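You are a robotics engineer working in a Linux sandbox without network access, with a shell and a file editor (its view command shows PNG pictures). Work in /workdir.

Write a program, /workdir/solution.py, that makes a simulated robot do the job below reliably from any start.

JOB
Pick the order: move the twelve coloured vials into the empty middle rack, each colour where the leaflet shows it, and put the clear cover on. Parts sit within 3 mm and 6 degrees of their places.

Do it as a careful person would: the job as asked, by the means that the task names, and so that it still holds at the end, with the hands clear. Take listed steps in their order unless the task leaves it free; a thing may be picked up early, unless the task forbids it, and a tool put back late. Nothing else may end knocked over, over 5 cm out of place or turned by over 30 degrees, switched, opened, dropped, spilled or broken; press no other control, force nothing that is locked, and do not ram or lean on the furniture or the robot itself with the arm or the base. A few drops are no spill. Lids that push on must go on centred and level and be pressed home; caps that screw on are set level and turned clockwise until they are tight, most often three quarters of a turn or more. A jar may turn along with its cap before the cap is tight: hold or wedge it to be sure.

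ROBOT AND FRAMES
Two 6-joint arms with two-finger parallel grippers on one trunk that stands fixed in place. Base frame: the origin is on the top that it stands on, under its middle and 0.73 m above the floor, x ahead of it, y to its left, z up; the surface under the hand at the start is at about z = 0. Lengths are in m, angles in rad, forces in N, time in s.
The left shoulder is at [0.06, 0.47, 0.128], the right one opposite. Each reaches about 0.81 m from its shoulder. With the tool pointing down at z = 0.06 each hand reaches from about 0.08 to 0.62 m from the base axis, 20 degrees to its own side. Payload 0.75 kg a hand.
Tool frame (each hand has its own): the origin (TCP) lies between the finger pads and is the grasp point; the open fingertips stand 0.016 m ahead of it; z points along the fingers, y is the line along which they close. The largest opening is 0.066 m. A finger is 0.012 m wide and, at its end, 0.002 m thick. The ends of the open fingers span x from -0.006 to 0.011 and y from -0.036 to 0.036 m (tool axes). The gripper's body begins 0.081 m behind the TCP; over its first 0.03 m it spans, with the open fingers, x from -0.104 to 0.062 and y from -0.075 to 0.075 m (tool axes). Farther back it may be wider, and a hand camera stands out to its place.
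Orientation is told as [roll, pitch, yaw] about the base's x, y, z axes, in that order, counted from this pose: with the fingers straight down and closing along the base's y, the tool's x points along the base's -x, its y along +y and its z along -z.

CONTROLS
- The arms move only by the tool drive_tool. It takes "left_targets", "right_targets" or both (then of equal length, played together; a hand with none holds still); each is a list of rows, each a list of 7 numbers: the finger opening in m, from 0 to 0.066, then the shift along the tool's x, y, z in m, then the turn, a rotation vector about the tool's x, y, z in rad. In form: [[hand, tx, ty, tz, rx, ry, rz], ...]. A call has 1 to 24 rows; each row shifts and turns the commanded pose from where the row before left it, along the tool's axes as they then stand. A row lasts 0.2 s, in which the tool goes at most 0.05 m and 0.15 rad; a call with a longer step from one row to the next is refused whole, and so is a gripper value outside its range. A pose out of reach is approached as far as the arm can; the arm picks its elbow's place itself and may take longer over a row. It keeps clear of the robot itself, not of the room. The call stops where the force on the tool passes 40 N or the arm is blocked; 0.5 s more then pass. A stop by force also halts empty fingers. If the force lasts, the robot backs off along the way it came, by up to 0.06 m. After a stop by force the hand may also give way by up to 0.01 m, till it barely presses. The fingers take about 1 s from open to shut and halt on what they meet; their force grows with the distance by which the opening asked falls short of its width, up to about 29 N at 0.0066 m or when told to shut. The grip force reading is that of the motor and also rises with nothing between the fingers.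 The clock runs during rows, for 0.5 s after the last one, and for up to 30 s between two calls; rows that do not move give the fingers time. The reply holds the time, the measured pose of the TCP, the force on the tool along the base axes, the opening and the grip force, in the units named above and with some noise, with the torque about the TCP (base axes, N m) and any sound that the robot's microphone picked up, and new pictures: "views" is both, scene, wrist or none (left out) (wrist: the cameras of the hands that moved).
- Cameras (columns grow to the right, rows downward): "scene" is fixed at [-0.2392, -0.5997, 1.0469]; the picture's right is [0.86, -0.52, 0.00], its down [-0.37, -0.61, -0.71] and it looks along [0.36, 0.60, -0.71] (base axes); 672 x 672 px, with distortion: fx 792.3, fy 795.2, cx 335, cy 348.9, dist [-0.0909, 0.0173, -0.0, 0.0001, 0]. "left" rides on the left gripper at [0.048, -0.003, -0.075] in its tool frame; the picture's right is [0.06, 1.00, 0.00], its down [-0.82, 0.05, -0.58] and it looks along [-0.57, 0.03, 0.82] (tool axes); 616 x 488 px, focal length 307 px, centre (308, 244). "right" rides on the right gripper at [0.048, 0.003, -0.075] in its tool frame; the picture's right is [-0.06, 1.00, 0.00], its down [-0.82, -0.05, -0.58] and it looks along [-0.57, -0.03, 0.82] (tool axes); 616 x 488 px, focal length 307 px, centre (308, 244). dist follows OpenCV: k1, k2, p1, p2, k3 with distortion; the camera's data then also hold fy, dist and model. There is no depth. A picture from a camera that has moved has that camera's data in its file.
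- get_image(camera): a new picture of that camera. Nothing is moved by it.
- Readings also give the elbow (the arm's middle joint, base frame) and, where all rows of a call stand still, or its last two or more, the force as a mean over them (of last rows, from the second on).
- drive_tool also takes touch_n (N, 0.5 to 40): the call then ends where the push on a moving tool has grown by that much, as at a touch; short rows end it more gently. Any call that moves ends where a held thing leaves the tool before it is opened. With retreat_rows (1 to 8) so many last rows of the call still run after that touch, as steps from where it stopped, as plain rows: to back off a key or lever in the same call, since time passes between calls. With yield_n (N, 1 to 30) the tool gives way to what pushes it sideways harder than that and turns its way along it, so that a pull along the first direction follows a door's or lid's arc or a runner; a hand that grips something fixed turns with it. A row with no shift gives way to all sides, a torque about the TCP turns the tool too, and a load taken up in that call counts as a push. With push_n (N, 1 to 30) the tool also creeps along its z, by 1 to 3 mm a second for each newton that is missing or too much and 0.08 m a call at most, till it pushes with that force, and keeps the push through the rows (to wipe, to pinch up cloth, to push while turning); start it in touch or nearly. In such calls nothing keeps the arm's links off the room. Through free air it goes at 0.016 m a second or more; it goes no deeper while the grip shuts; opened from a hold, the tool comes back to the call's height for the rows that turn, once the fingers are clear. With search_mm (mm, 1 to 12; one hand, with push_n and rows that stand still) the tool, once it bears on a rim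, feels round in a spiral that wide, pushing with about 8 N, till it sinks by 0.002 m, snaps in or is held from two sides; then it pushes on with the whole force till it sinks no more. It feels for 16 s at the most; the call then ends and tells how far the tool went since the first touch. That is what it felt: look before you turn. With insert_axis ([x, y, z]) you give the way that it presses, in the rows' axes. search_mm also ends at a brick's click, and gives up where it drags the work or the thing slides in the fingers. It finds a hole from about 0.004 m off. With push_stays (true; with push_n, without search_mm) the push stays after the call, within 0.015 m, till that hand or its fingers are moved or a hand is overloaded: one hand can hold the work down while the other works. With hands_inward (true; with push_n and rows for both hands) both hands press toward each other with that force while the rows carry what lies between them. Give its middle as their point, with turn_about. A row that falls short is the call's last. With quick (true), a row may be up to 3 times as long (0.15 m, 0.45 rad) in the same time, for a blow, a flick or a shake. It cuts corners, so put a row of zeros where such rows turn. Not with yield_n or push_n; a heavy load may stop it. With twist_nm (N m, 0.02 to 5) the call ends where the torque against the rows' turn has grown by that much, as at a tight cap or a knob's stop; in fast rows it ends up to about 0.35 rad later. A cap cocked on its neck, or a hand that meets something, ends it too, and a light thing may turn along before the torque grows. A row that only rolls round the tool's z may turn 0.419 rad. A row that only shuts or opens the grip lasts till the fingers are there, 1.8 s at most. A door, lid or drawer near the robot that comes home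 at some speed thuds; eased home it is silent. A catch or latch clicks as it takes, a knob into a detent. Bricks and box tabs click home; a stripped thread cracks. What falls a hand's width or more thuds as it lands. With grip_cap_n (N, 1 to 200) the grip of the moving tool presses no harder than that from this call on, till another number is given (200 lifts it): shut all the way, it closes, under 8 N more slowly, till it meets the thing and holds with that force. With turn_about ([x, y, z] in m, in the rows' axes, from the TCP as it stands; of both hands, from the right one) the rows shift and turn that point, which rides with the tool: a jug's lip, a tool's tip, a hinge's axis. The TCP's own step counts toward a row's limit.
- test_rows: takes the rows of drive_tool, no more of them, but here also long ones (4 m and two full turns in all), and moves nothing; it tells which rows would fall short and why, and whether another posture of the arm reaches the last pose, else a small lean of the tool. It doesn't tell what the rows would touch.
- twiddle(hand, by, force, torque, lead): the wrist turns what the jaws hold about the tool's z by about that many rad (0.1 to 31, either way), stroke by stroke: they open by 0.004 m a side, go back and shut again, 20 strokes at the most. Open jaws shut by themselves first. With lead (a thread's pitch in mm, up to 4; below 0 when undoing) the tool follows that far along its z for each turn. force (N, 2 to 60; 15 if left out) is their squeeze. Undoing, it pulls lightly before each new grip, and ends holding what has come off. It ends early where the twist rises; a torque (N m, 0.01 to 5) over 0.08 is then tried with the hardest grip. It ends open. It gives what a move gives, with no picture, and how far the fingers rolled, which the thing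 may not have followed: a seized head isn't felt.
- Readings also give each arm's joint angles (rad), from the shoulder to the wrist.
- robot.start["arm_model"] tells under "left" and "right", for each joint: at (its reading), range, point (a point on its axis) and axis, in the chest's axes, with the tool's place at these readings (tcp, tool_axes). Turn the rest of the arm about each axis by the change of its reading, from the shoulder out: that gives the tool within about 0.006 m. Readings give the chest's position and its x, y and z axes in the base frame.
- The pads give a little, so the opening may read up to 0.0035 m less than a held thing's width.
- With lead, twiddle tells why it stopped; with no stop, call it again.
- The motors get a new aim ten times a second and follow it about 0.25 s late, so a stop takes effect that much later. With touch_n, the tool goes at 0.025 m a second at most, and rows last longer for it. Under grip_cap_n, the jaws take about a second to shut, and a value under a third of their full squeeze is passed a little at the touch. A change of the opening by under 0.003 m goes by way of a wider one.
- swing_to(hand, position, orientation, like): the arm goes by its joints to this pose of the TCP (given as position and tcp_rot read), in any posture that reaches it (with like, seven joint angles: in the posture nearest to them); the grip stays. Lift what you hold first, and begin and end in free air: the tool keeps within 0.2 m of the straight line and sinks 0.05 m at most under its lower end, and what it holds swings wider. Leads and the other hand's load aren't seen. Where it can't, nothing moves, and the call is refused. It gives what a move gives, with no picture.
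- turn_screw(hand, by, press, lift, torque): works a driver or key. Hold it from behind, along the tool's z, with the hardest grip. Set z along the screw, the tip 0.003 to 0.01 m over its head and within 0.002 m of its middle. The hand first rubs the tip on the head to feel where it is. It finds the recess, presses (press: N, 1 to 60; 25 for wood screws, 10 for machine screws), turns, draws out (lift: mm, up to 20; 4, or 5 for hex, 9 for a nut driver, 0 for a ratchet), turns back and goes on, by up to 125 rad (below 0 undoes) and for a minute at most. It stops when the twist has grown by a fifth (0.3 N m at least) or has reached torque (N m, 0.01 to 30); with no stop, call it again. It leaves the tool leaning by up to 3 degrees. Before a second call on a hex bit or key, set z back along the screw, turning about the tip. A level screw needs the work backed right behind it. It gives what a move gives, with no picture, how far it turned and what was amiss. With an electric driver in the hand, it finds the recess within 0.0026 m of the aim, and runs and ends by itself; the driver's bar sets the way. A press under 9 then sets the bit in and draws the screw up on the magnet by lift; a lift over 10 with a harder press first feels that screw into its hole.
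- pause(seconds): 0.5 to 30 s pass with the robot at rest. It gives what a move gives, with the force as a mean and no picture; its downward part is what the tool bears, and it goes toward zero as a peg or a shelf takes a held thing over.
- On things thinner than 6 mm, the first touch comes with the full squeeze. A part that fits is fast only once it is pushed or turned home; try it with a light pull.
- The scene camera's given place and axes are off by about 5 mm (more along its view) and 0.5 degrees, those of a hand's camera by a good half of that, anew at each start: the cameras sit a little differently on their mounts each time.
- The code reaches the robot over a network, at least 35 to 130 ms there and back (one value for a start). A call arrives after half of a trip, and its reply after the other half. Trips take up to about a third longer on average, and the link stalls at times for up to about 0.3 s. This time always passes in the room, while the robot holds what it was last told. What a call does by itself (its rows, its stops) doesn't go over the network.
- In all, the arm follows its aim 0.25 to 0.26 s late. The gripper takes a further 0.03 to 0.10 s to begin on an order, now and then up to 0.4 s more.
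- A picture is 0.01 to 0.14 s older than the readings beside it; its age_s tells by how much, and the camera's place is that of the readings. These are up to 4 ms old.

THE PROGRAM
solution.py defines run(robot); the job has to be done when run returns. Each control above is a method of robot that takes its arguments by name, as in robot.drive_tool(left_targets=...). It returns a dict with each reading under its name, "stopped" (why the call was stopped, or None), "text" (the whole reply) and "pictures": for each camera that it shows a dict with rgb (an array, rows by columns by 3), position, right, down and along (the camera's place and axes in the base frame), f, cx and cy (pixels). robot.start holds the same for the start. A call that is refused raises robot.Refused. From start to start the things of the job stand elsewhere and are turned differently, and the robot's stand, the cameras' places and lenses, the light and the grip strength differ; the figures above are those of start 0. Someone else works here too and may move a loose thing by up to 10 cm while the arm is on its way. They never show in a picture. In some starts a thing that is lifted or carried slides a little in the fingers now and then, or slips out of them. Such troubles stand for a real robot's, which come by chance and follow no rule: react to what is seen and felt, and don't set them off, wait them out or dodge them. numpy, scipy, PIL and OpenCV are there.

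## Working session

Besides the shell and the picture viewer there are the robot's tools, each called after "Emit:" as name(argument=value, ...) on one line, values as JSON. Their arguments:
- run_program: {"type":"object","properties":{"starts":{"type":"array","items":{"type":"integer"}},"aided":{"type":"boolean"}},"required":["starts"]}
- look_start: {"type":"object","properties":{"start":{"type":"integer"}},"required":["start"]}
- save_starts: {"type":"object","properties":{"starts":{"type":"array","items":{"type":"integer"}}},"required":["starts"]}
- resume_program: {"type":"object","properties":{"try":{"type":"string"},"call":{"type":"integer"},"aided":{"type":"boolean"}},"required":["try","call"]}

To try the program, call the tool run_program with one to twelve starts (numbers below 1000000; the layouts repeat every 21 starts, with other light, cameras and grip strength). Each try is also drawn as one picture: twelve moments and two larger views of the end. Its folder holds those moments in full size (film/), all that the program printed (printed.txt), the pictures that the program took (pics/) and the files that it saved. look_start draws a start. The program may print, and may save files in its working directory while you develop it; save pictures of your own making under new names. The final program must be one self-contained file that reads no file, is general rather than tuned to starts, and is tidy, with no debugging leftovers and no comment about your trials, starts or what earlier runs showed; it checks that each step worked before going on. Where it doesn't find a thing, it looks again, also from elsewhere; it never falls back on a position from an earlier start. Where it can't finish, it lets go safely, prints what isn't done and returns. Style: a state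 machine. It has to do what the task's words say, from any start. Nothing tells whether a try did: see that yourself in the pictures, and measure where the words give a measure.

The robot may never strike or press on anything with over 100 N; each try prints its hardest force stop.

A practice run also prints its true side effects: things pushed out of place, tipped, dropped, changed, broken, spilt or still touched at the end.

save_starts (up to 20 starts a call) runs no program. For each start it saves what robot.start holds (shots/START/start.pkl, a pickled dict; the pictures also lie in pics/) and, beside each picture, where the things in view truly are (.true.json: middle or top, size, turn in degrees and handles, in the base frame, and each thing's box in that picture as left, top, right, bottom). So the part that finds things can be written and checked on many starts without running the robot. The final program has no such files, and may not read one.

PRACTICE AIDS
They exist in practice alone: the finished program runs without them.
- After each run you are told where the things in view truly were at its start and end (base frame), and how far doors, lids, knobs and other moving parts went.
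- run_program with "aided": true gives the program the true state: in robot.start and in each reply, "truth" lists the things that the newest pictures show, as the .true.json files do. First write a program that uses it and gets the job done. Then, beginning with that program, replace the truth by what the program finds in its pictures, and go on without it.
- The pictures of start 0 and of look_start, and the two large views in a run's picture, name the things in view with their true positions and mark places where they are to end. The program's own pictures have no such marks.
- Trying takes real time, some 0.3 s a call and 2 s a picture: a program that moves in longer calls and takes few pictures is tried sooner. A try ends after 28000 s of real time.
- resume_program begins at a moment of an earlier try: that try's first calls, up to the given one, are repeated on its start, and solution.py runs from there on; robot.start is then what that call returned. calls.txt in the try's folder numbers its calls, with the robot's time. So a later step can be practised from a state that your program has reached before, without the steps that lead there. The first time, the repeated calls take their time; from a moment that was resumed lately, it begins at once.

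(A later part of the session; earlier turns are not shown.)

```bash
cd /workdir && cat src/f_vials.py src/g_leaflet.py
```

```text
# ----------------------------------------------------------------------------------------------
# Fitting a thing's edges to pictures
# ----------------------------------------------------------------------------------------------
def measure_body(view, pose, model, reach):
    """Edge strengths across the model's edges, and how these move as its pose is nudged."""
    pieces, kind = model.edges(pose, view.pose.p)
    a, b, outside = (view.project(pose.apply(pieces[:, k])) for k in range(3))
    normal = outward_normals(a, b, outside)
    use = view.shows((a + b) / 2 - 2 * normal, 1) & view.shows((a + b) / 2 + 2 * normal, 1)
    if not use.any():
        return np.zeros((0, 2 * reach + 1)), np.zeros((0, 2 * reach + 1)), np.zeros((0, 6)), kind[use]
    middle = pieces[use, :2].mean(1)
    moved = np.stack([view.project(pose.nudged(1e-6 * e).apply(middle)) for e in np.eye(6)], -1)
    jacobian = np.einsum("ni,nij->nj", normal[use], moved - view.project(pose.apply(middle))[..., None]) / 1e-6
    colours = edge_profiles(view.rgb.astype(np.float32), a[use], b[use], normal[use], reach, along=3)
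    return *model.strengths(colours, kind[use]), jacobian, kind[use]


def fit_body(views, guess, model, spread):
    """The pose and the share of edges found, from a guess that is off by spread."""
    def measure(pose, reach):
        return [np.concatenate(part) for part in zip(*(measure_body(view, pose, model, reach) for view in views))]

    information, jacobian = np.linalg.inv(spread), measure(guess, 3)[2] if views else ()
    if len(jacobian) < 6:
        return guess, 0.0
    reach = int(np.clip(2.5 * np.percentile(np.sqrt(((jacobian @ spread) * jacobian).sum(1)), 80), 5, 40))
    strength, _, jacobian, _ = measure(guess, reach)
    pose = guess.nudged(best_nudge(np.clip(strength, 0, 1), jacobian, spread))
    for reach, scale in ((6, 2.0), (5, 1.0), (4, 0.7)):
        strength, sharp, jacobian, kind = measure(pose, reach)
        if len(jacobian) < 6:
            return guess, 0.0
        near = 1 - 0.5 * np.linspace(-1, 1, strength.shape[1]) ** 2
        offsets, height = peak_offsets(np.minimum(strength, 1 + 0.1 * strength) * near, sharp)
        weights = np.clip(2 * height - 0.5, 0, 1)
        step, _ = robust_step(jacobian, offsets, weights, information, pose.step_to(guess), scale)
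        pose = pose.nudged(step)
    agree = (weights > 0.2) & (np.abs(offsets - jacobian @ step) < 1.2)
    return pose, agree.sum() / (len(agree) + 2)


def doubt(shift, angle):
    """A pose's covariance from standard deviations of its position and of its turn."""
    return np.diag(np.r_[np.broadcast_to(shift, 3), np.broadcast_to(angle, 3)] ** 2)


def turned(spread, axes):
    """A pose's covariance, given in these axes, in the outer ones."""
    both = np.kron(np.eye(2), axes)
    return both @ spread @ both.T


class Thing:
    """Something that is moved. Its kind tells its edges, their strengths, its solids and its spheres."""
    pose: Pose

    def refit(self, views, spread):
        """Corrects its pose, which is off by spread, from the views; returns the share of its edges found."""
        self.pose, share = fit_body(views, self.pose, self, spread)
        return share


def rise(values):
    """The change across each place of a profile."""
    padded = np.concatenate([values[:, :1], values, values[:, -1:]], 1)
    return padded[:, 2:] - padded[:, :-2]


# ----------------------------------------------------------------------------------------------
# Vials. A vial's pose is that of its cap's middle, with z pointing away from the foot.
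# ----------------------------------------------------------------------------------------------
COLOURS = ("red", "yellow", "green", "black")
RED, YELLOW, GREEN, BLACK = range(4)
FOOT = np.array([0.0, 0.0, CAP_LENGTH / 2 - VIAL_LENGTH])
LIQUID = (-0.0385, -0.027)  # where the amber part ends and begins
SEATED = WELL_FLOOR - FOOT[2]  # a cap's height in a rack
CAP_EDGE, TUBE_EDGE, LIQUID_EDGE = range(3)


def ramp(x, low, high):
    return np.clip((x - low) / (high - low), 0, 1)


def cap_shades(rgb):
    """How much a colour is that of a red, yellow, green or black cap; then its log brightness."""
    log = log_colour(rgb)
    a, b, level = log[..., 0] - log[..., 1], log[..., 2] - log[..., 1], log.max(-1)
    return np.stack([ramp(a - np.maximum(b, 0), 0.25, 0.55) * ramp(a + b, -0.1, 0.2),
                     ramp(-b, 0.3, 0.7) * ramp(a, -0.5, -0.3) * ramp(a, 0.8, 0.6),
                     ramp(-a - b, 0.55, 1.0) * ramp(-a, 0.35, 0.6),
                     ramp(level, 5.1, 4.5) * ramp(b, 1.0, 0.75) * ramp(b, -0.25, -0.05) * ramp(np.abs(a), 0.6, 0.4),
                     level], -1).astype(np.float32)


def circle(count):
    angles = np.arange(count) * 2 * np.pi / count
    return np.stack([np.cos(angles), np.sin(angles)], 1)


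def frame_along(axis):
    """Axes whose z is the given one."""
    axis = unit(np.asarray(axis, float))
    y = unit(np.cross(axis, np.where(np.abs(axis[..., 2:]) < 0.9, UP, [1.0, 0.0, 0.0])))
    return np.stack([np.cross(y, axis), y, axis], -1)


def support(points):
    """The height of the table, board or rack under the points."""
    return np.where(within(points, RACKS, DECK_HALF), RACK_TOP, BOARD_TOP * within(points, (0, 0), BOARD_HALF))


@dataclass(eq=False)
class Vial(Thing):
    colour: int
    pose: Pose
    score: float = 0.0  # how well the pictures bear it out
    spheres = np.array([[0, 0, z, CAP_RADIUS] for z in np.linspace(FOOT[2] + CAP_RADIUS, 0, 5)])
    play, well_seen = doubt([0.0015, 0.0005, 0.002], [0.012, 0.05, 0.012]), 0.75

    @property
    def axis(self):
        return self.pose.R[:, 2]

    @property
    def foot(self):
        return self.pose.apply(FOOT)

    @property
    def well(self):
        """The well that it stands in, or None."""
        apart = np.linalg.norm(WELLS - self.pose.p[:2], axis=1)
        return int(apart.argmin()) if apart.min() < 0.004 and abs(self.pose.p[2] - SEATED) < 0.004 else None

    def solid(self):
        return Solid(Pose(self.pose.apply(FOOT + UP * VIAL_LENGTH / 2), self.pose.R),
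                     (CAP_RADIUS, CAP_RADIUS, VIAL_LENGTH / 2), is_round=True)

    def edges(self, pose, eye):
        """Short pieces of its visible edges, in its own frame: both ends and a point outside; and their kinds."""
        eye = pose.local(eye)
        towards, pieces, kinds = np.arctan2(eye[1], eye[0]), [], []

        def at(radius, angle, z):
            return [radius * np.cos(towards + angle), radius * np.sin(towards + angle), z]

        def arc(radius, z, outwards, far, kind):
            for angle in np.linspace(-1.0, 1.0, 7) + np.pi * far:
                pieces.append([at(radius, angle - 0.12, z), at(radius, angle + 0.12, z), at(radius, angle, z + outwards)])
                kinds.append(kind)

        def sides(radius, heights, kind):
            for z, angle in itertools.product(heights, np.array([-1, 1]) * np.arccos(radius / max(np.hypot(*eye[:2]), 0.008))):
                pieces.append([at(radius, angle, z - 0.0015), at(radius, angle, z + 0.0015), at(radius + 0.002, angle, z)])
                kinds.append(kind)

        top = CAP_LENGTH / 2
        arc(CAP_RADIUS - 0.0004, top, 0.002, eye[2] > top, CAP_EDGE)
        arc(TUBE_RADIUS, -top, -0.002, False, CAP_EDGE)
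        sides(CAP_RADIUS, (-0.0045, 0.0, 0.0045), CAP_EDGE)
        sides(TUBE_RADIUS, np.arange(-0.011, -0.038, -0.0037), TUBE_EDGE)
        arc(TUBE_RADIUS, LIQUID[1], 0.002, False, LIQUID_EDGE)
        arc(TUBE_RADIUS, LIQUID[0], -0.002, False, LIQUID_EDGE)
        pieces, kinds = np.array(pieces), np.array(kinds)
        middle = pieces[:, :2].mean(1)
        past_cap = middle + (eye - middle) * np.clip((-top - middle[:, 2:]) / (eye[2] - middle[:, 2:]), 0, 1)
        hidden = (kinds != CAP_EDGE) & (eye[2] > -top) & (np.hypot(*past_cap[:, :2].T) < CAP_RADIUS + 0.0007)
        hidden |= pose.apply(middle)[:, 2] < support(pose.apply(middle)) + 0.001
        return pieces[~hidden], kinds[~hidden]

    def strengths(self, colours, kind):
        log, shade = log_colour(colours), cap_shades(colours)[..., self.colour]
        change, sharp = np.linalg.norm(rise(log), axis=-1), np.linalg.norm(rise(colours), axis=-1)
        inside, outside = np.roll(shade, 2, axis=1), np.roll(shade, -2, axis=1)
        cap = rise(log.max(-1)) / 0.3 * inside if self.colour == BLACK else change / 0.5 * inside * (1 - outside)
        amber = -rise(log[..., 1] - log[..., 2]) / 0.12
        return (np.choose(kind[:, None], (cap, change / 0.25, amber)),
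                np.where(kind[:, None] == LIQUID_EDGE, amber, sharp))



def shade_map(view):
    """The view's cap shades, without the board's black clips and yellow label."""
    shades = cap_shades(cv2.GaussianBlur(view.rgb, (0, 0), 0.8))
    corners = np.array(list(itertools.product((-1, 1), repeat=3)))
    patches = [(YELLOW, np.r_[LABEL_CENTRE, BOARD_TOP] + corners * np.r_[LABEL_HALF + 0.001, 0])]
    for rack, (centre, half), sign in itertools.product(RACKS, CLIPS, corners[::2, :2]):
        patches.append((BLACK, np.r_[rack + sign * centre, BOARD_TOP + 0.003] + corners * np.r_[half, 0.003]))
    for colour, points in patches:
        if view.pose.local(points)[:, 2].min() > 0.02:
            patch = np.zeros(view.free.shape, np.uint8)
            cv2.fillConvexPoly(patch, cv2.convexHull(np.rint(view.project(points)).astype(np.int32)), 1)
            shades[patch > 0, colour] = 0
    return np.ascontiguousarray(shades[..., :4]), np.ascontiguousarray(shades[..., 4])


def cap_evidence(view, points):
    """How much the view shows a cap of each colour at the points, and how much it counts there."""
    if view.shades is None:
        view.shades = shade_map(view)
    pattern = np.concatenate([[[0, 0]], 0.0048 * circle(6), 0.0115 * circle(10)])
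    sight = unit(points - view.pose.p)
    uv = view.project(points[..., None, :] + pattern @ np.swapaxes(frame_along(sight)[..., :2], -1, -2))
    shown = view.shows(uv, 1)
    shades, level = (sample(image, uv) for image in view.shades)
    inner, ring = shades[..., :7, :].mean(-2), shades[..., 7:, :].mean(-2)
    alone = ramp(ring, 0.7, 0.3)
    around = np.sort(np.where(shown[..., 7:], level[..., 7:], 9.0), -1)[..., 2]
    alone[..., BLACK] = ramp(around - level[..., :7].mean(-1), 0.1, 0.55)
    return inner ** 2 * alone, shown[..., :7].all(-1) * ramp(-sight[..., 2], 0.3, 0.8)


def cap_votes(views, points, colour):
    """The views' weighted verdict on a cap at the points, and how many of them show it."""
    evidence, weight = zip(*(cap_evidence(view, points) for view in views))
    evidence, weight = np.array(evidence)[..., colour], np.array(weight)
    return (evidence * weight).sum(0) / (weight.sum(0) + 0.6), ((evidence > 0.2) & (weight > 0.1)).sum(0)


def cap_pixels(view):
    """Pixels and colours of the spots in one view that look like caps."""
    uv = grid(np.arange(2, view.free.shape[1], 3.0), np.arange(2, view.free.shape[0], 3.0), 0)[..., :2]
    points = view.on_level(uv, 0.03)
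    near = within(points, (0, 0), BOARD_HALF + 0.17) & view.shows(uv)
    evidence = np.zeros(uv.shape[:2] + (4,), np.float32)
    found, weight = cap_evidence(view, points[near])
    evidence[near] = found * (weight[:, None] > 0.1)
    smooth = cv2.GaussianBlur(evidence, (0, 0), 1.0)
    i, j, colour = np.nonzero((smooth == cv2.dilate(smooth, np.ones((5, 5)))) & (evidence > 0.3))
    return uv[i, j], colour


def body_evidence(views, cap, axes):
    """For many axes: how much the views show a vial's tube running from the cap against each."""
    total, count = np.zeros(len(axes)), 0.5
    along = np.array([-0.012, -0.017, -0.022, -0.030, -0.033, -0.036])
    for view in views:
        sight = unit(cap - view.pose.p)
        across = np.cross(axes, sight)
        line = cap + along[:, None] * axes[:, None]
        uv = view.project(line[:, :, None] + np.array([-0.0072, -0.0038, 0, 0.0038, 0.0072])[:, None] * unit(across)[:, None, None])
        log = log_colour(sample(cv2.blur(view.rgb, (2, 2)), uv))
        warm = (log[..., 1:4, 0] + log[..., 1:4, 1]).mean(-1) / 2 - log[..., 1:4, 2].mean(-1)
        amber = ramp(warm[:, 3:].min(1) - warm[:, :3].mean(1), 0.05, 0.3) * ramp(np.abs(warm[:, :3]).mean(1), 0.6, 0.4)
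        edges = ramp(np.linalg.norm(log[:, :, [0, 4]] - log[:, :, [1, 3]], axis=-1), 0.05, 0.4).mean((1, 2))
        total += (0.7 * amber + 0.3 * edges) * view.shows(uv[:, 4, 2]) * ramp(np.linalg.norm(across, axis=1), 0.15, 0.35)
        count += 1
    return total / count


def shape_vial(views, cap, colour):
    """The vial that best fits a cap: in a well, standing, or with its foot resting somewhere."""
    steps = np.arange(2500) + 0.5
    height = 1 - steps / 1800
    axes = np.c_[np.sqrt(1 - height ** 2)[:, None] * np.c_[np.cos(2.39996 * steps), np.sin(2.39996 * steps)], height]
    feet = cap + FOOT[2] * axes
    gaps = feet[:, 2] - TUBE_RADIUS * np.hypot(*axes[:, :2].T)
    axes = axes[(gaps > -0.005) & (gaps < support(feet) + 0.01) | (steps < 1)]
    body = body_evidence(views, cap, axes)
    best, floor, apart = body.argmax(), float(support(cap)), np.linalg.norm(WELLS - cap[:2], axis=1)
    guesses = [(Pose(cap, frame_along(axes[best])), doubt(0.002, 0.08), body[best])]
    if apart.min() < 0.005 and abs(cap[2] - SEATED) < 0.007:
        guesses.append((Pose(np.r_[WELLS[apart.argmin()], SEATED], np.eye(3)), doubt([0.001, 0.001, 0.0003], 0.01), 0.8))
    elif abs(cap[2] + FOOT[2] - floor) < 0.007:
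        guesses.append((Pose(np.r_[cap[:2], floor - FOOT[2]], np.eye(3)), doubt([0.002, 0.002, 0.0003], 0.01), body[0] + 0.2))
    vials = []
    for pose, spread, likely in guesses:
        vials.append(Vial(colour, pose))
        share = vials[-1].refit(views, spread)
        vials[-1].score = (share + 0.5 * likely) * (share > 0.42)
        vials[-1].scores = [share, likely]
    return max(vials, key=lambda vial: vial.score)


def find_vials(views, solids):
    """The coloured vials that at least two of the views show; solids are where none can be."""
    heights, near = np.arange(0.004, 0.072, 0.002), np.array(list(itertools.product((-0.002, 0, 0.002), repeat=3)))
    spots = [(view, *cap_pixels(view)) for view in views]
    rays = np.concatenate([np.stack([view.on_level(uv, height) for height in heights], 1) for view, uv, _ in spots])
    colours, caps = np.concatenate([colour for _, _, colour in spots]), []
    for colour in np.unique(colours):
        points = rays[colours == colour]
        votes, count = cap_votes(views, points, colour)
        best = (votes * (count >= 2)).argmax(1)
        rows = np.flatnonzero((votes * (count >= 2)).max(1) > 0.2)
        points = points[rows, best[rows]]
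        for _ in range(2 if len(rows) else 0):
            weight = cap_votes(views, points[:, None] + near, colour)[0][..., None] ** 4
            points = points + (weight * near).sum(1) / weight.sum(1)
        if len(rows):
            caps += zip(cap_votes(views, points, colour)[0], points, itertools.repeat(int(colour)))
    found, tried = [], []
    for votes, cap, colour in sorted(caps, key=lambda entry: -entry[0]):
        if (votes < 0.2 or any(kind == colour and np.linalg.norm(cap - other) < 0.009 for kind, other in tried)
                or any(vial.score > 1.6 and vial.solid().distance(cap) < 0.002 for vial in found)
                or min(solid.distance(cap) for solid in solids) < 0.003):
            continue
        tried.append((colour, cap))
        found.append(shape_vial([view for view in views if view.faces(cap)], cap, colour))
        found[-1].score += 0.7 * votes
        found[-1].scores = np.array([votes] + found[-1].scores + [found[-1].score])
    vials = []
    for vial in sorted(found, key=lambda vial: -vial.score):
        middle = vial.pose.apply(vial.spheres[:, :3])
        if vial.score > 1.0 and all(other.solid().distance(middle).min() > 0.002 for other in vials):
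            vials.append(vial)
    return vials


# ----------------------------------------------------------------------------------------------
# The leaflet and the towel. The leaflet's pose is that of its plan of the rack ("from above"),
# with x up the page, y to the left and z out of the page.
# ----------------------------------------------------------------------------------------------
LEAFLET_SLOPE, PLAN_HEIGHT, PLAN_SCALE = np.radians(60.0), 0.061, 1.07
PLAN_HALF, PLAN_DOTS = RACK_HALF * PLAN_SCALE, np.c_[WELL_GRID * PLAN_SCALE, np.zeros(12)]
PAGE_CENTRE, PAGE_HALF = np.array([0.083, 0.127, -0.05]), (0.152, 0.212, 0.05)


def side_pieces(half, axis, sign, height, count, inset):
    """Pieces of one side of a level rectangle: both ends and a point outside."""
    cuts = np.linspace(-1, 1, count + 1) * (half[1 - axis] - inset)
    pieces = np.full((count, 3, 3), float(height))
    pieces[:, :, axis] = sign * (half[axis] + np.array([0, 0, 0.002]))
    pieces[:, :, 1 - axis] = np.stack([cuts[:-1], cuts[1:], cuts[:-1]], 1)
    return pieces


def rectangle_pieces(half, height, counts, inset=0.003):
    return np.concatenate([side_pieces(half, axis, sign, height, counts[axis], inset) for axis, sign in SIDES])


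@dataclass
class Leaflet:
    pose: Pose

    def solid(self):
        return Solid(Pose(self.pose.apply(PAGE_CENTRE), self.pose.R), PAGE_HALF, margin=0.001)

    @staticmethod
    def edges(pose, eye):
        pieces = rectangle_pieces(PLAN_HALF, 0.0, (10, 7))
        return pieces, np.zeros(len(pieces), int)

    @staticmethod
    def strengths(colours, kind):
        sharp = rise(log_colour(colours[..., 0]))
        return sharp / 0.5 * ramp(np.roll(blueness(colours), 3, axis=1), 0.1, 0.3), rise(colours[..., 0])

    def read(self, views):
        """The colour for each well of the middle rack, or None where the views leave a doubt."""
        dots = self.pose.apply(PLAN_DOTS[:, None] + np.c_[0.002 * circle(6), np.zeros(6)])
        votes, count = np.zeros((12, 4)), np.zeros(12)
        for view in views:
            uv = view.project(dots)
            shown = view.shows(uv).all(1) & (self.pose.local(view.pose.p)[2] > 0.4 * np.linalg.norm(view.pose.p - self.pose.p))
            shades = cap_shades(sample(view.rgb, uv).mean(1))[:, :4]
            shades[:, BLACK] *= 1 - shades[:, :3].max(1)
            votes, count = votes + shades * shown[:, None], count + shown
        ranked = np.sort(votes, 1)
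        self.debug = votes / count[:, None]
        return votes.argmax(1) if (ranked[:, -1] > 1.5 * ranked[:, -2] + 0.2 * count + 0.3).all() else None


def find_leaflet(views):
    between = np.c_[WELL_GRID[WELL_GRID[:, 1] > -0.04] - (0, 0.015), np.zeros(9)] * PLAN_SCALE
    inside, outside = (rectangle_pieces(PLAN_HALF + out, 0.0, (4, 3), -0.002 + out)[:, :2].mean(1) for out in (-0.005, 0.005))
    pattern = np.concatenate([between, inside, PLAN_DOTS, outside])
    is_blue = np.arange(len(pattern)) < len(between) + len(inside)
    places = grid(np.arange(0.17, 0.32, 0.004), np.arange(-0.3, 0.15, 0.004), PLAN_HEIGHT).reshape(-1, 3)
    masks, best = [ramp(blueness(cv2.blur(view.rgb, (3, 3))), 0.2, 0.4) for view in views], (0.45, None)
    for yaw in np.radians([-12, -6, 0, 6, 12]):
        axes = rot_z(yaw) @ rot_y(-LEAFLET_SLOPE)
        points, blue, count = places[:, None] + pattern @ axes.T, 0, 0.3
        for view, mask in zip(views, masks):
            uv = view.project(points)
            shown = view.shows(uv)
            blue, count = blue + sample(mask, uv) * shown, count + shown
        score = (blue / count)[:, is_blue].mean(1) - (blue / count)[:, ~is_blue].mean(1)
        if score.max() > best[0]:
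            best = (score.max(), Pose(places[score.argmax()], axes))
    if best[1] is None:
        return None
    pose, share = fit_body(views, best[1], Leaflet, doubt([0.004, 0.003, 0.003], [0.01, 0.03, 0.04]))
    find_leaflet.debug = (best[0], share)
    return Leaflet(pose) if share > 0.4 else None


class Towel:
    """A heap wherever the views show yellow that is much larger than a cap; it serves as a solid."""
    corner, cell, top, margin = np.array([-0.4, -0.8]), 0.004, 0.055, 0.002

    def __init__(self, views):
        points = grid(*(np.arange(low, -low, self.cell) for low in self.corner), 0.015)
        yellow, count = np.zeros((2, *points.shape[:2]))
        for view in views:
            mask = cv2.morphologyEx(cap_shades(view.rgb)[..., YELLOW], cv2.MORPH_CLOSE, np.ones((9, 9)))
            uv = view.project(points)
            shown = view.shows(uv) & (unit(view.pose.p - points)[..., 2] > 0.4)
            yellow, count = yellow + (sample(mask, uv) > 0.6) * shown, count + shown
        filled = cv2.morphologyEx((yellow > 0.6 * count).astype(np.uint8), cv2.MORPH_OPEN, np.ones((7, 7)))
        filled = cv2.morphologyEx(filled, cv2.MORPH_CLOSE, np.ones((9, 9)))
        outside, inside = (cv2.distanceTransform(part, cv2.DIST_L2, 5) for part in (1 - filled, filled))
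        self.beside = self.cell * (np.minimum(outside, 100) - inside)

    def distance(self, points):
        beside = sample(self.beside, (points[..., 1::-1] - self.corner[::-1]) / self.cell) if points.size else 0.0
        return np.maximum(np.maximum(beside, points[..., 2] - self.top), 0.7 * (points[..., 2] - 0.018 + beside))
```

```bash
cd /workdir && cat src/h_cover.py src/i_plan.py
```

```text
# ----------------------------------------------------------------------------------------------
# The cover. Its pose is that of the middle of its rim, with its length along y as on the rack.
# ----------------------------------------------------------------------------------------------
COVER_HALF, COVER_TOP, COVER_WALL = np.array([0.0429, 0.0639]), 0.0405, 0.002
HANDLE_HALF, HANDLE_TOP = np.array([0.0059, 0.0238]), 0.059
COVER_OUTLINE, COVER_RIM, HANDLE_OUTLINE = range(3)


def tint(rgb):
    return log_colour(rgb) @ np.float32([-0.5, -0.5, 1.0])


@dataclass(eq=False)
class Cover(Thing):
    pose: Pose
    spheres = np.c_[rectangle_pieces(COVER_HALF, 0.0, (7, 5), 0.0)[:, :2].reshape(-1, 3), np.zeros(48)]
    play, well_seen = doubt([0.002, 0.0007, 0.0015], [0.02, 0.04, 0.02]), 0.5

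    def solids(self):
        return [Solid(Pose(self.pose.apply(UP * top / 2), self.pose.R), (*half, top / 2))
                for half, top in ((COVER_HALF, COVER_TOP), (HANDLE_HALF, HANDLE_TOP))]

    @staticmethod
    def edges(pose, eye):
        """Pieces of the outlines of box and handle, and of the rim where it shows through the lid."""
        eye, pieces, kinds = pose.local(eye), [], []
        for axis, sign in SIDES:
            beside = sign * eye[axis] > np.array([COVER_HALF[axis], HANDLE_HALF[axis]])
            wanted = [(COVER_OUTLINE, COVER_HALF, 0.0 if beside[0] else COVER_TOP - 0.0003, (12, 8)),
                      (HANDLE_OUTLINE, HANDLE_HALF, COVER_TOP if beside[1] else HANDLE_TOP - 0.0005, (7, 2))]
            if sign * eye[axis] < COVER_HALF[axis] - 0.02:
                wanted.append((COVER_RIM, COVER_HALF - COVER_WALL, 0.0, (8, 5)))
            for kind, half, height, counts in wanted:
                pieces.append(side_pieces(half, axis, sign, height, counts[axis], 0.002 if kind == HANDLE_OUTLINE else 0.004))
                kinds += [kind] * counts[axis]
        return np.concatenate(pieces), np.array(kinds)

    @staticmethod
    def strengths(colours, kind):
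        bluer, change = rise(tint(colours)), np.linalg.norm(rise(log_colour(colours)), axis=-1)
        edge = np.clip(change / 0.2, 0, 1)
        strengths = (edge * ramp(-bluer, 0.0, 0.05), edge * ramp(bluer, 0.0, 0.05), change / 0.35)
        return np.choose(kind[:, None], strengths), np.linalg.norm(rise(colours), axis=-1)


K1=0.15
K2=0.25
def cover_maps(views, xs, ys):
    """Over a grid, the views' mean of: the direction in which it gets bluer at the height of the cover's lid,
    and how much brighter than its surroundings it is at the height of the handle."""
    total, count = 0, 0.7
    lid, handle = grid(xs, ys, COVER_TOP + 0.006), grid(xs, ys, HANDLE_TOP + 0.004)
    for view in views:
        uv = view.project(lid)
        shown = view.shows(uv, 4) & (np.linalg.norm(lid - view.pose.p, axis=-1) < 0.33)
        slope = np.stack(np.gradient(sample(cv2.GaussianBlur(tint(view.rgb), (0, 0), 1.5), uv)), -1)
        level = sample(log_colour(view.rgb[..., 0]), view.project(handle))
        size = np.linalg.norm(slope, axis=-1, keepdims=True)
        far_side = ((view.pose.p - lid)[..., :2] * slope).sum(-1, keepdims=True) > -0.005 * size
        maps = np.dstack([slope * far_side / (size + 0.01) / (1 + (size / K1) ** 2),
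                          np.clip((level - cv2.blur(level, (11, 11))) / 0.2, -1, 1)])
        total, count = total + maps * shown[..., None], count + shown[..., None]
    return (total / count * ~within(lid, RACKS, RACK_HALF + 0.003)[..., None]).astype(np.float32)


def find_cover(views):
    """The cover, standing anywhere beside the racks; None if the views don't show it."""
    cell, reach, found = 0.003, 28, []
    xs, ys = np.arange(-0.36, 0.25, cell), np.arange(-0.6, 0.6, cell)
    maps = cover_maps(views, xs, ys)
    for yaw in np.radians(np.arange(0, 180, 4)):
        template = np.zeros((2 * reach + 1, 2 * reach + 1, 3), np.float32)
        for half, counts, edge, bright in ((COVER_HALF, (80, 54), 1.0, 0.0), (HANDLE_HALF - 0.003, (40, 4), 0.0, K2),
                                           (HANDLE_HALF + 0.008, (30, 30), 0.0, -K2)):
            pieces = rectangle_pieces(half, 0.0, counts, 0.0) @ rot_z(yaw).T
            at = np.rint(pieces[:, 0] / cell).astype(int) + reach
            values = edge * unit(pieces[:, 0] - pieces[:, 2]) + bright * UP
            np.add.at(template, (at[:, 0], at[:, 1]), values / len(pieces))
        score = cv2.matchTemplate(maps, template, cv2.TM_CCORR)
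        for i, j in np.argwhere((score == cv2.dilate(score, np.ones((15, 15)))) & (score > 0.15)):
            found.append((score[i, j], Pose(np.array([xs[i + reach], ys[j + reach], 0.006]), rot_z(yaw))))
    find_cover.found=found
    if K1<0: return
    best, tried = (0.45, None), []
    for _, pose in sorted(found, key=lambda entry: -entry[0]):
        if len(tried) < 16 and all(np.linalg.norm(other.step_to(pose) * [1, 1, 1, 0, 0, 0.1]) > 0.015 for other in tried):
            tried.append(pose)
            cover, near = Cover(pose), [view for view in views if np.linalg.norm(view.pose.p - pose.p) < 0.37]
            if near and cover.refit(near, doubt(0.003, [0.05, 0.05, 0.04])) > 0.25:
                share = cover.refit(near, doubt(0.001, 0.02))
                cover.debug = (_, share, len(tried))
                best = max(best, (share, cover), key=lambda entry: entry[0])
    return best[1]


# ----------------------------------------------------------------------------------------------
# Planning. A hold is the pose of a thing in the tool frame. A vial goes into its well in a hold
# that is nearly in line with the fingers. If it can't be taken so, it is first stood up on a free
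# spot, and before that, if need be, laid down with a heading that lets it be stood up.
# ----------------------------------------------------------------------------------------------
PINCH = np.array([0.0033, 0.0, 0.012])  # where the fingers meet a thing, in the tool frame
VIAL_GAP, RELEASE_GAP, HANDLE_GAP = 0.026, 0.022, 0.036  # openings of the fingers
SPINS = rot_z(np.radians(np.arange(0, 360, 15)))
RELEASE_HEIGHT = SEATED + 0.004  # of a cap, as its vial is let go in a well
HANDLE_GRIP = np.array([0.0, 0.0, HANDLE_TOP - 0.008])


def hold_at(point, tilt, pinch=PINCH):
    """The hold in which a point of a thing lies at the pinch, with the fingers tilted against its z."""
    axes = tool_axes(0.0, np.radians(tilt)).T
    return Pose(pinch - axes @ point, axes)


SHALLOW = PINCH + 0.0015 * UP  # keeps the fingertips off what a vial lies on
IN_LINE = [hold_at(np.zeros(3), tilt) for tilt in (0, 10, 20, 30)]
SLANTED = [hold_at(np.zeros(3), tilt, SHALLOW) for tilt in (42, 52, 60, -45, -52)]
ACROSS = [hold_at(-along * UP, sign * tilt, SHALLOW) for along in (0.0, 0.012, 0.022)
          for sign in (1, -1) for tilt in (60, 75, 90, 105, 120)]


@dataclass
class Move:
    """An arm's pose for taking or leaving a thing in a hold, and how good that is."""
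    value: float
    arm: Arm = None
    tool: Pose = None
    hold: Pose = None
    well: int = None


NO_MOVE = Move(-np.inf)


def best_of(moves):
    return max(moves, key=lambda move: move.value, default=NO_MOVE)


def rate_hold(arm, hold, positions, axes, solids, opening):
    """Ratings and tool poses for a thing at many poses in one hold."""
    axes = axes @ hold.R.T
    positions = positions - axes @ hold.p
    return rate_poses(arm, solids, hand_spheres(opening), positions, axes), positions, axes


def best_move(arm, hold, positions, axes, solids, opening, bonus=0.0):
    rating, positions, axes = rate_hold(arm, hold, positions, axes, solids, opening)
    best = (rating + bonus).argmax()
    return Move((rating + bonus)[best], arm, Pose(positions[best], axes[best]), hold)


def pick_move(arm, hold, vial, solids):
    axes = frame_along(vial.axis) @ SPINS
    slope = np.abs(axes[:, 2, 1])
    return best_move(arm, hold, vial.pose.p, axes, solids, VIAL_GAP, np.where(slope < 0.3, -3 * slope, -np.inf))


def insert_move(arm, hold, well, solids):
    tilt = np.arctan2(-hold.R[0, 2], -hold.R[2, 2])
    if not -0.2 < tilt < 0.66 or hold.local(PINCH)[2] < -0.012:
        return NO_MOVE
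    move = best_move(arm, hold, np.r_[WELLS[well], RELEASE_HEIGHT], SPINS, solids, RELEASE_GAP, -abs(tilt))
    move.well = well
    return move


def free_spots(solids, count=36):
    """Well-spread places on the board, or on the table beside it, with the most room around them."""
    spots = grid(np.arange(-0.24, 0.13, 0.01), np.arange(-0.34, 0.345, 0.01), 0.0).reshape(-1, 3)
    on_board = within(spots, (0, 0), BOARD_HALF - 0.03)
    spots = (spots + BOARD_TOP * on_board[:, None] * UP)[on_board | ~within(spots, (0, 0), BOARD_HALF + 0.035)]
    room = np.min([solid.distance(spots + 0.02 * UP) for solid in solids if solid.top > BOARD_TOP + 0.001], axis=0)
    value, chosen = np.minimum(room, 0.05) + spots[:, 2] - 0.01 * np.hypot(*spots[:, :2].T), []
    for k in np.argsort(-value):
        if room[k] > 0.03 and len(chosen) < count and all(np.linalg.norm(spots[k] - other) > 0.035 for other in chosen):
            chosen.append(spots[k])
    return np.array(chosen).reshape(-1, 3)


class Planner:
    """Plans a vial's way into a well, among solids that don't include it."""

    def __init__(self, arms, well, solids):
        self.arms, self.well, self.solids = arms, well, solids
        self.spots = free_spots(solids)
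        self.where, self.turns = np.repeat(self.spots, len(SPINS), axis=0), np.tile(SPINS, (len(self.spots), 1, 1))
        self.onward = {}  # the value of going on from each resting pose

    def stand_move(self, arm, hold):
        caps = self.where - FOOT
        if "standing" not in self.onward:
            ways = [insert_move(other, way, self.well, self.solids) for other in self.arms for way in IN_LINE]
            values = [way.value + rate_hold(way.arm, way.hold, caps, self.turns, self.solids, VIAL_GAP)[0]
                      for way in sorted(ways, key=lambda way: -way.value)[:2] if np.isfinite(way.value)]
            best = np.max(values + [np.full(len(caps), -np.inf)], axis=0).reshape(-1, len(SPINS)).max(1)
            self.onward["standing"] = np.repeat(best, len(SPINS))
        return best_move(arm, hold, caps, self.turns, self.solids, VIAL_GAP, self.onward["standing"] - 2.5)

    def lay_move(self, arm, hold):
        level = self.turns @ frame_along([1.0, 0.0, 0.0])
        caps = self.where + CAP_RADIUS * UP + 0.017 * level[:, :, 2]
        if arm not in self.onward:
            self.onward[arm] = np.max([rate_hold(arm, way, caps, level @ rot_z(spin), self.solids, VIAL_GAP)[0] + value
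                                       for way in SLANTED[1::3] for value in [self.stand_move(arm, way).value]
                                       for spin in (0.0, np.pi)], axis=0)
        return best_of(best_move(arm, hold, caps, level @ rot_z(spin), self.solids, VIAL_GAP, self.onward[arm] - 1.5)
                       for spin in (0.0, np.pi))

    def leave_move(self, arm, hold, insert=True):
        """Where a vial in this hold should go."""
        move = insert_move(arm, hold, self.well, self.solids) if insert else NO_MOVE
        if move.value < -3.0 and len(self.spots):
            move = best_of([move, self.stand_move(arm, hold)])
        if move.value < -7.0 and len(self.spots):
            move = best_of([move, self.lay_move(arm, hold)])
        return move

    def take_move(self, vial):
        """The best way to take the vial, with the value of what follows added."""
        best = NO_MOVE
        stages = [(IN_LINE, lambda arm, hold: insert_move(arm, hold, self.well, self.solids), -4.5),
                  (IN_LINE + SLANTED, self.stand_move, -8.5), (ACROSS, self.lay_move, -np.inf)]
        for holds, leave, enough in stages[:3 if len(self.spots) else 1]:
            picks = [pick_move(arm, hold, vial, self.solids) for arm in self.arms for hold in holds]
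            for pick in sorted(picks, key=lambda pick: -pick.value)[:8]:
                if pick.value > best.value:
                    pick.value += leave(pick.arm, pick.hold).value
                    best = best_of([best, pick])
            if best.value > enough:
                break
        return best


def cover_move(arms, cover, solids):
    """The best way to take the cover by its handle so that it can be put on the rack."""
    along_handle, moves = rot_z(np.array([0.5, -0.5]) * np.pi), []
    for arm, tilt in itertools.product(arms, (0, 10, 20, 30, 40, -10, -20, -30)):
        hold = hold_at(HANDLE_GRIP, tilt)
        pick = best_move(arm, hold, cover.pose.p, cover.pose.R @ along_handle, solids, HANDLE_GAP, -abs(tilt) / 60)
        pick.value += best_move(arm, hold, RACK_LEDGE * UP, along_handle, solids, HANDLE_GAP).value
        moves.append(pick)
    return best_of(moves)
```

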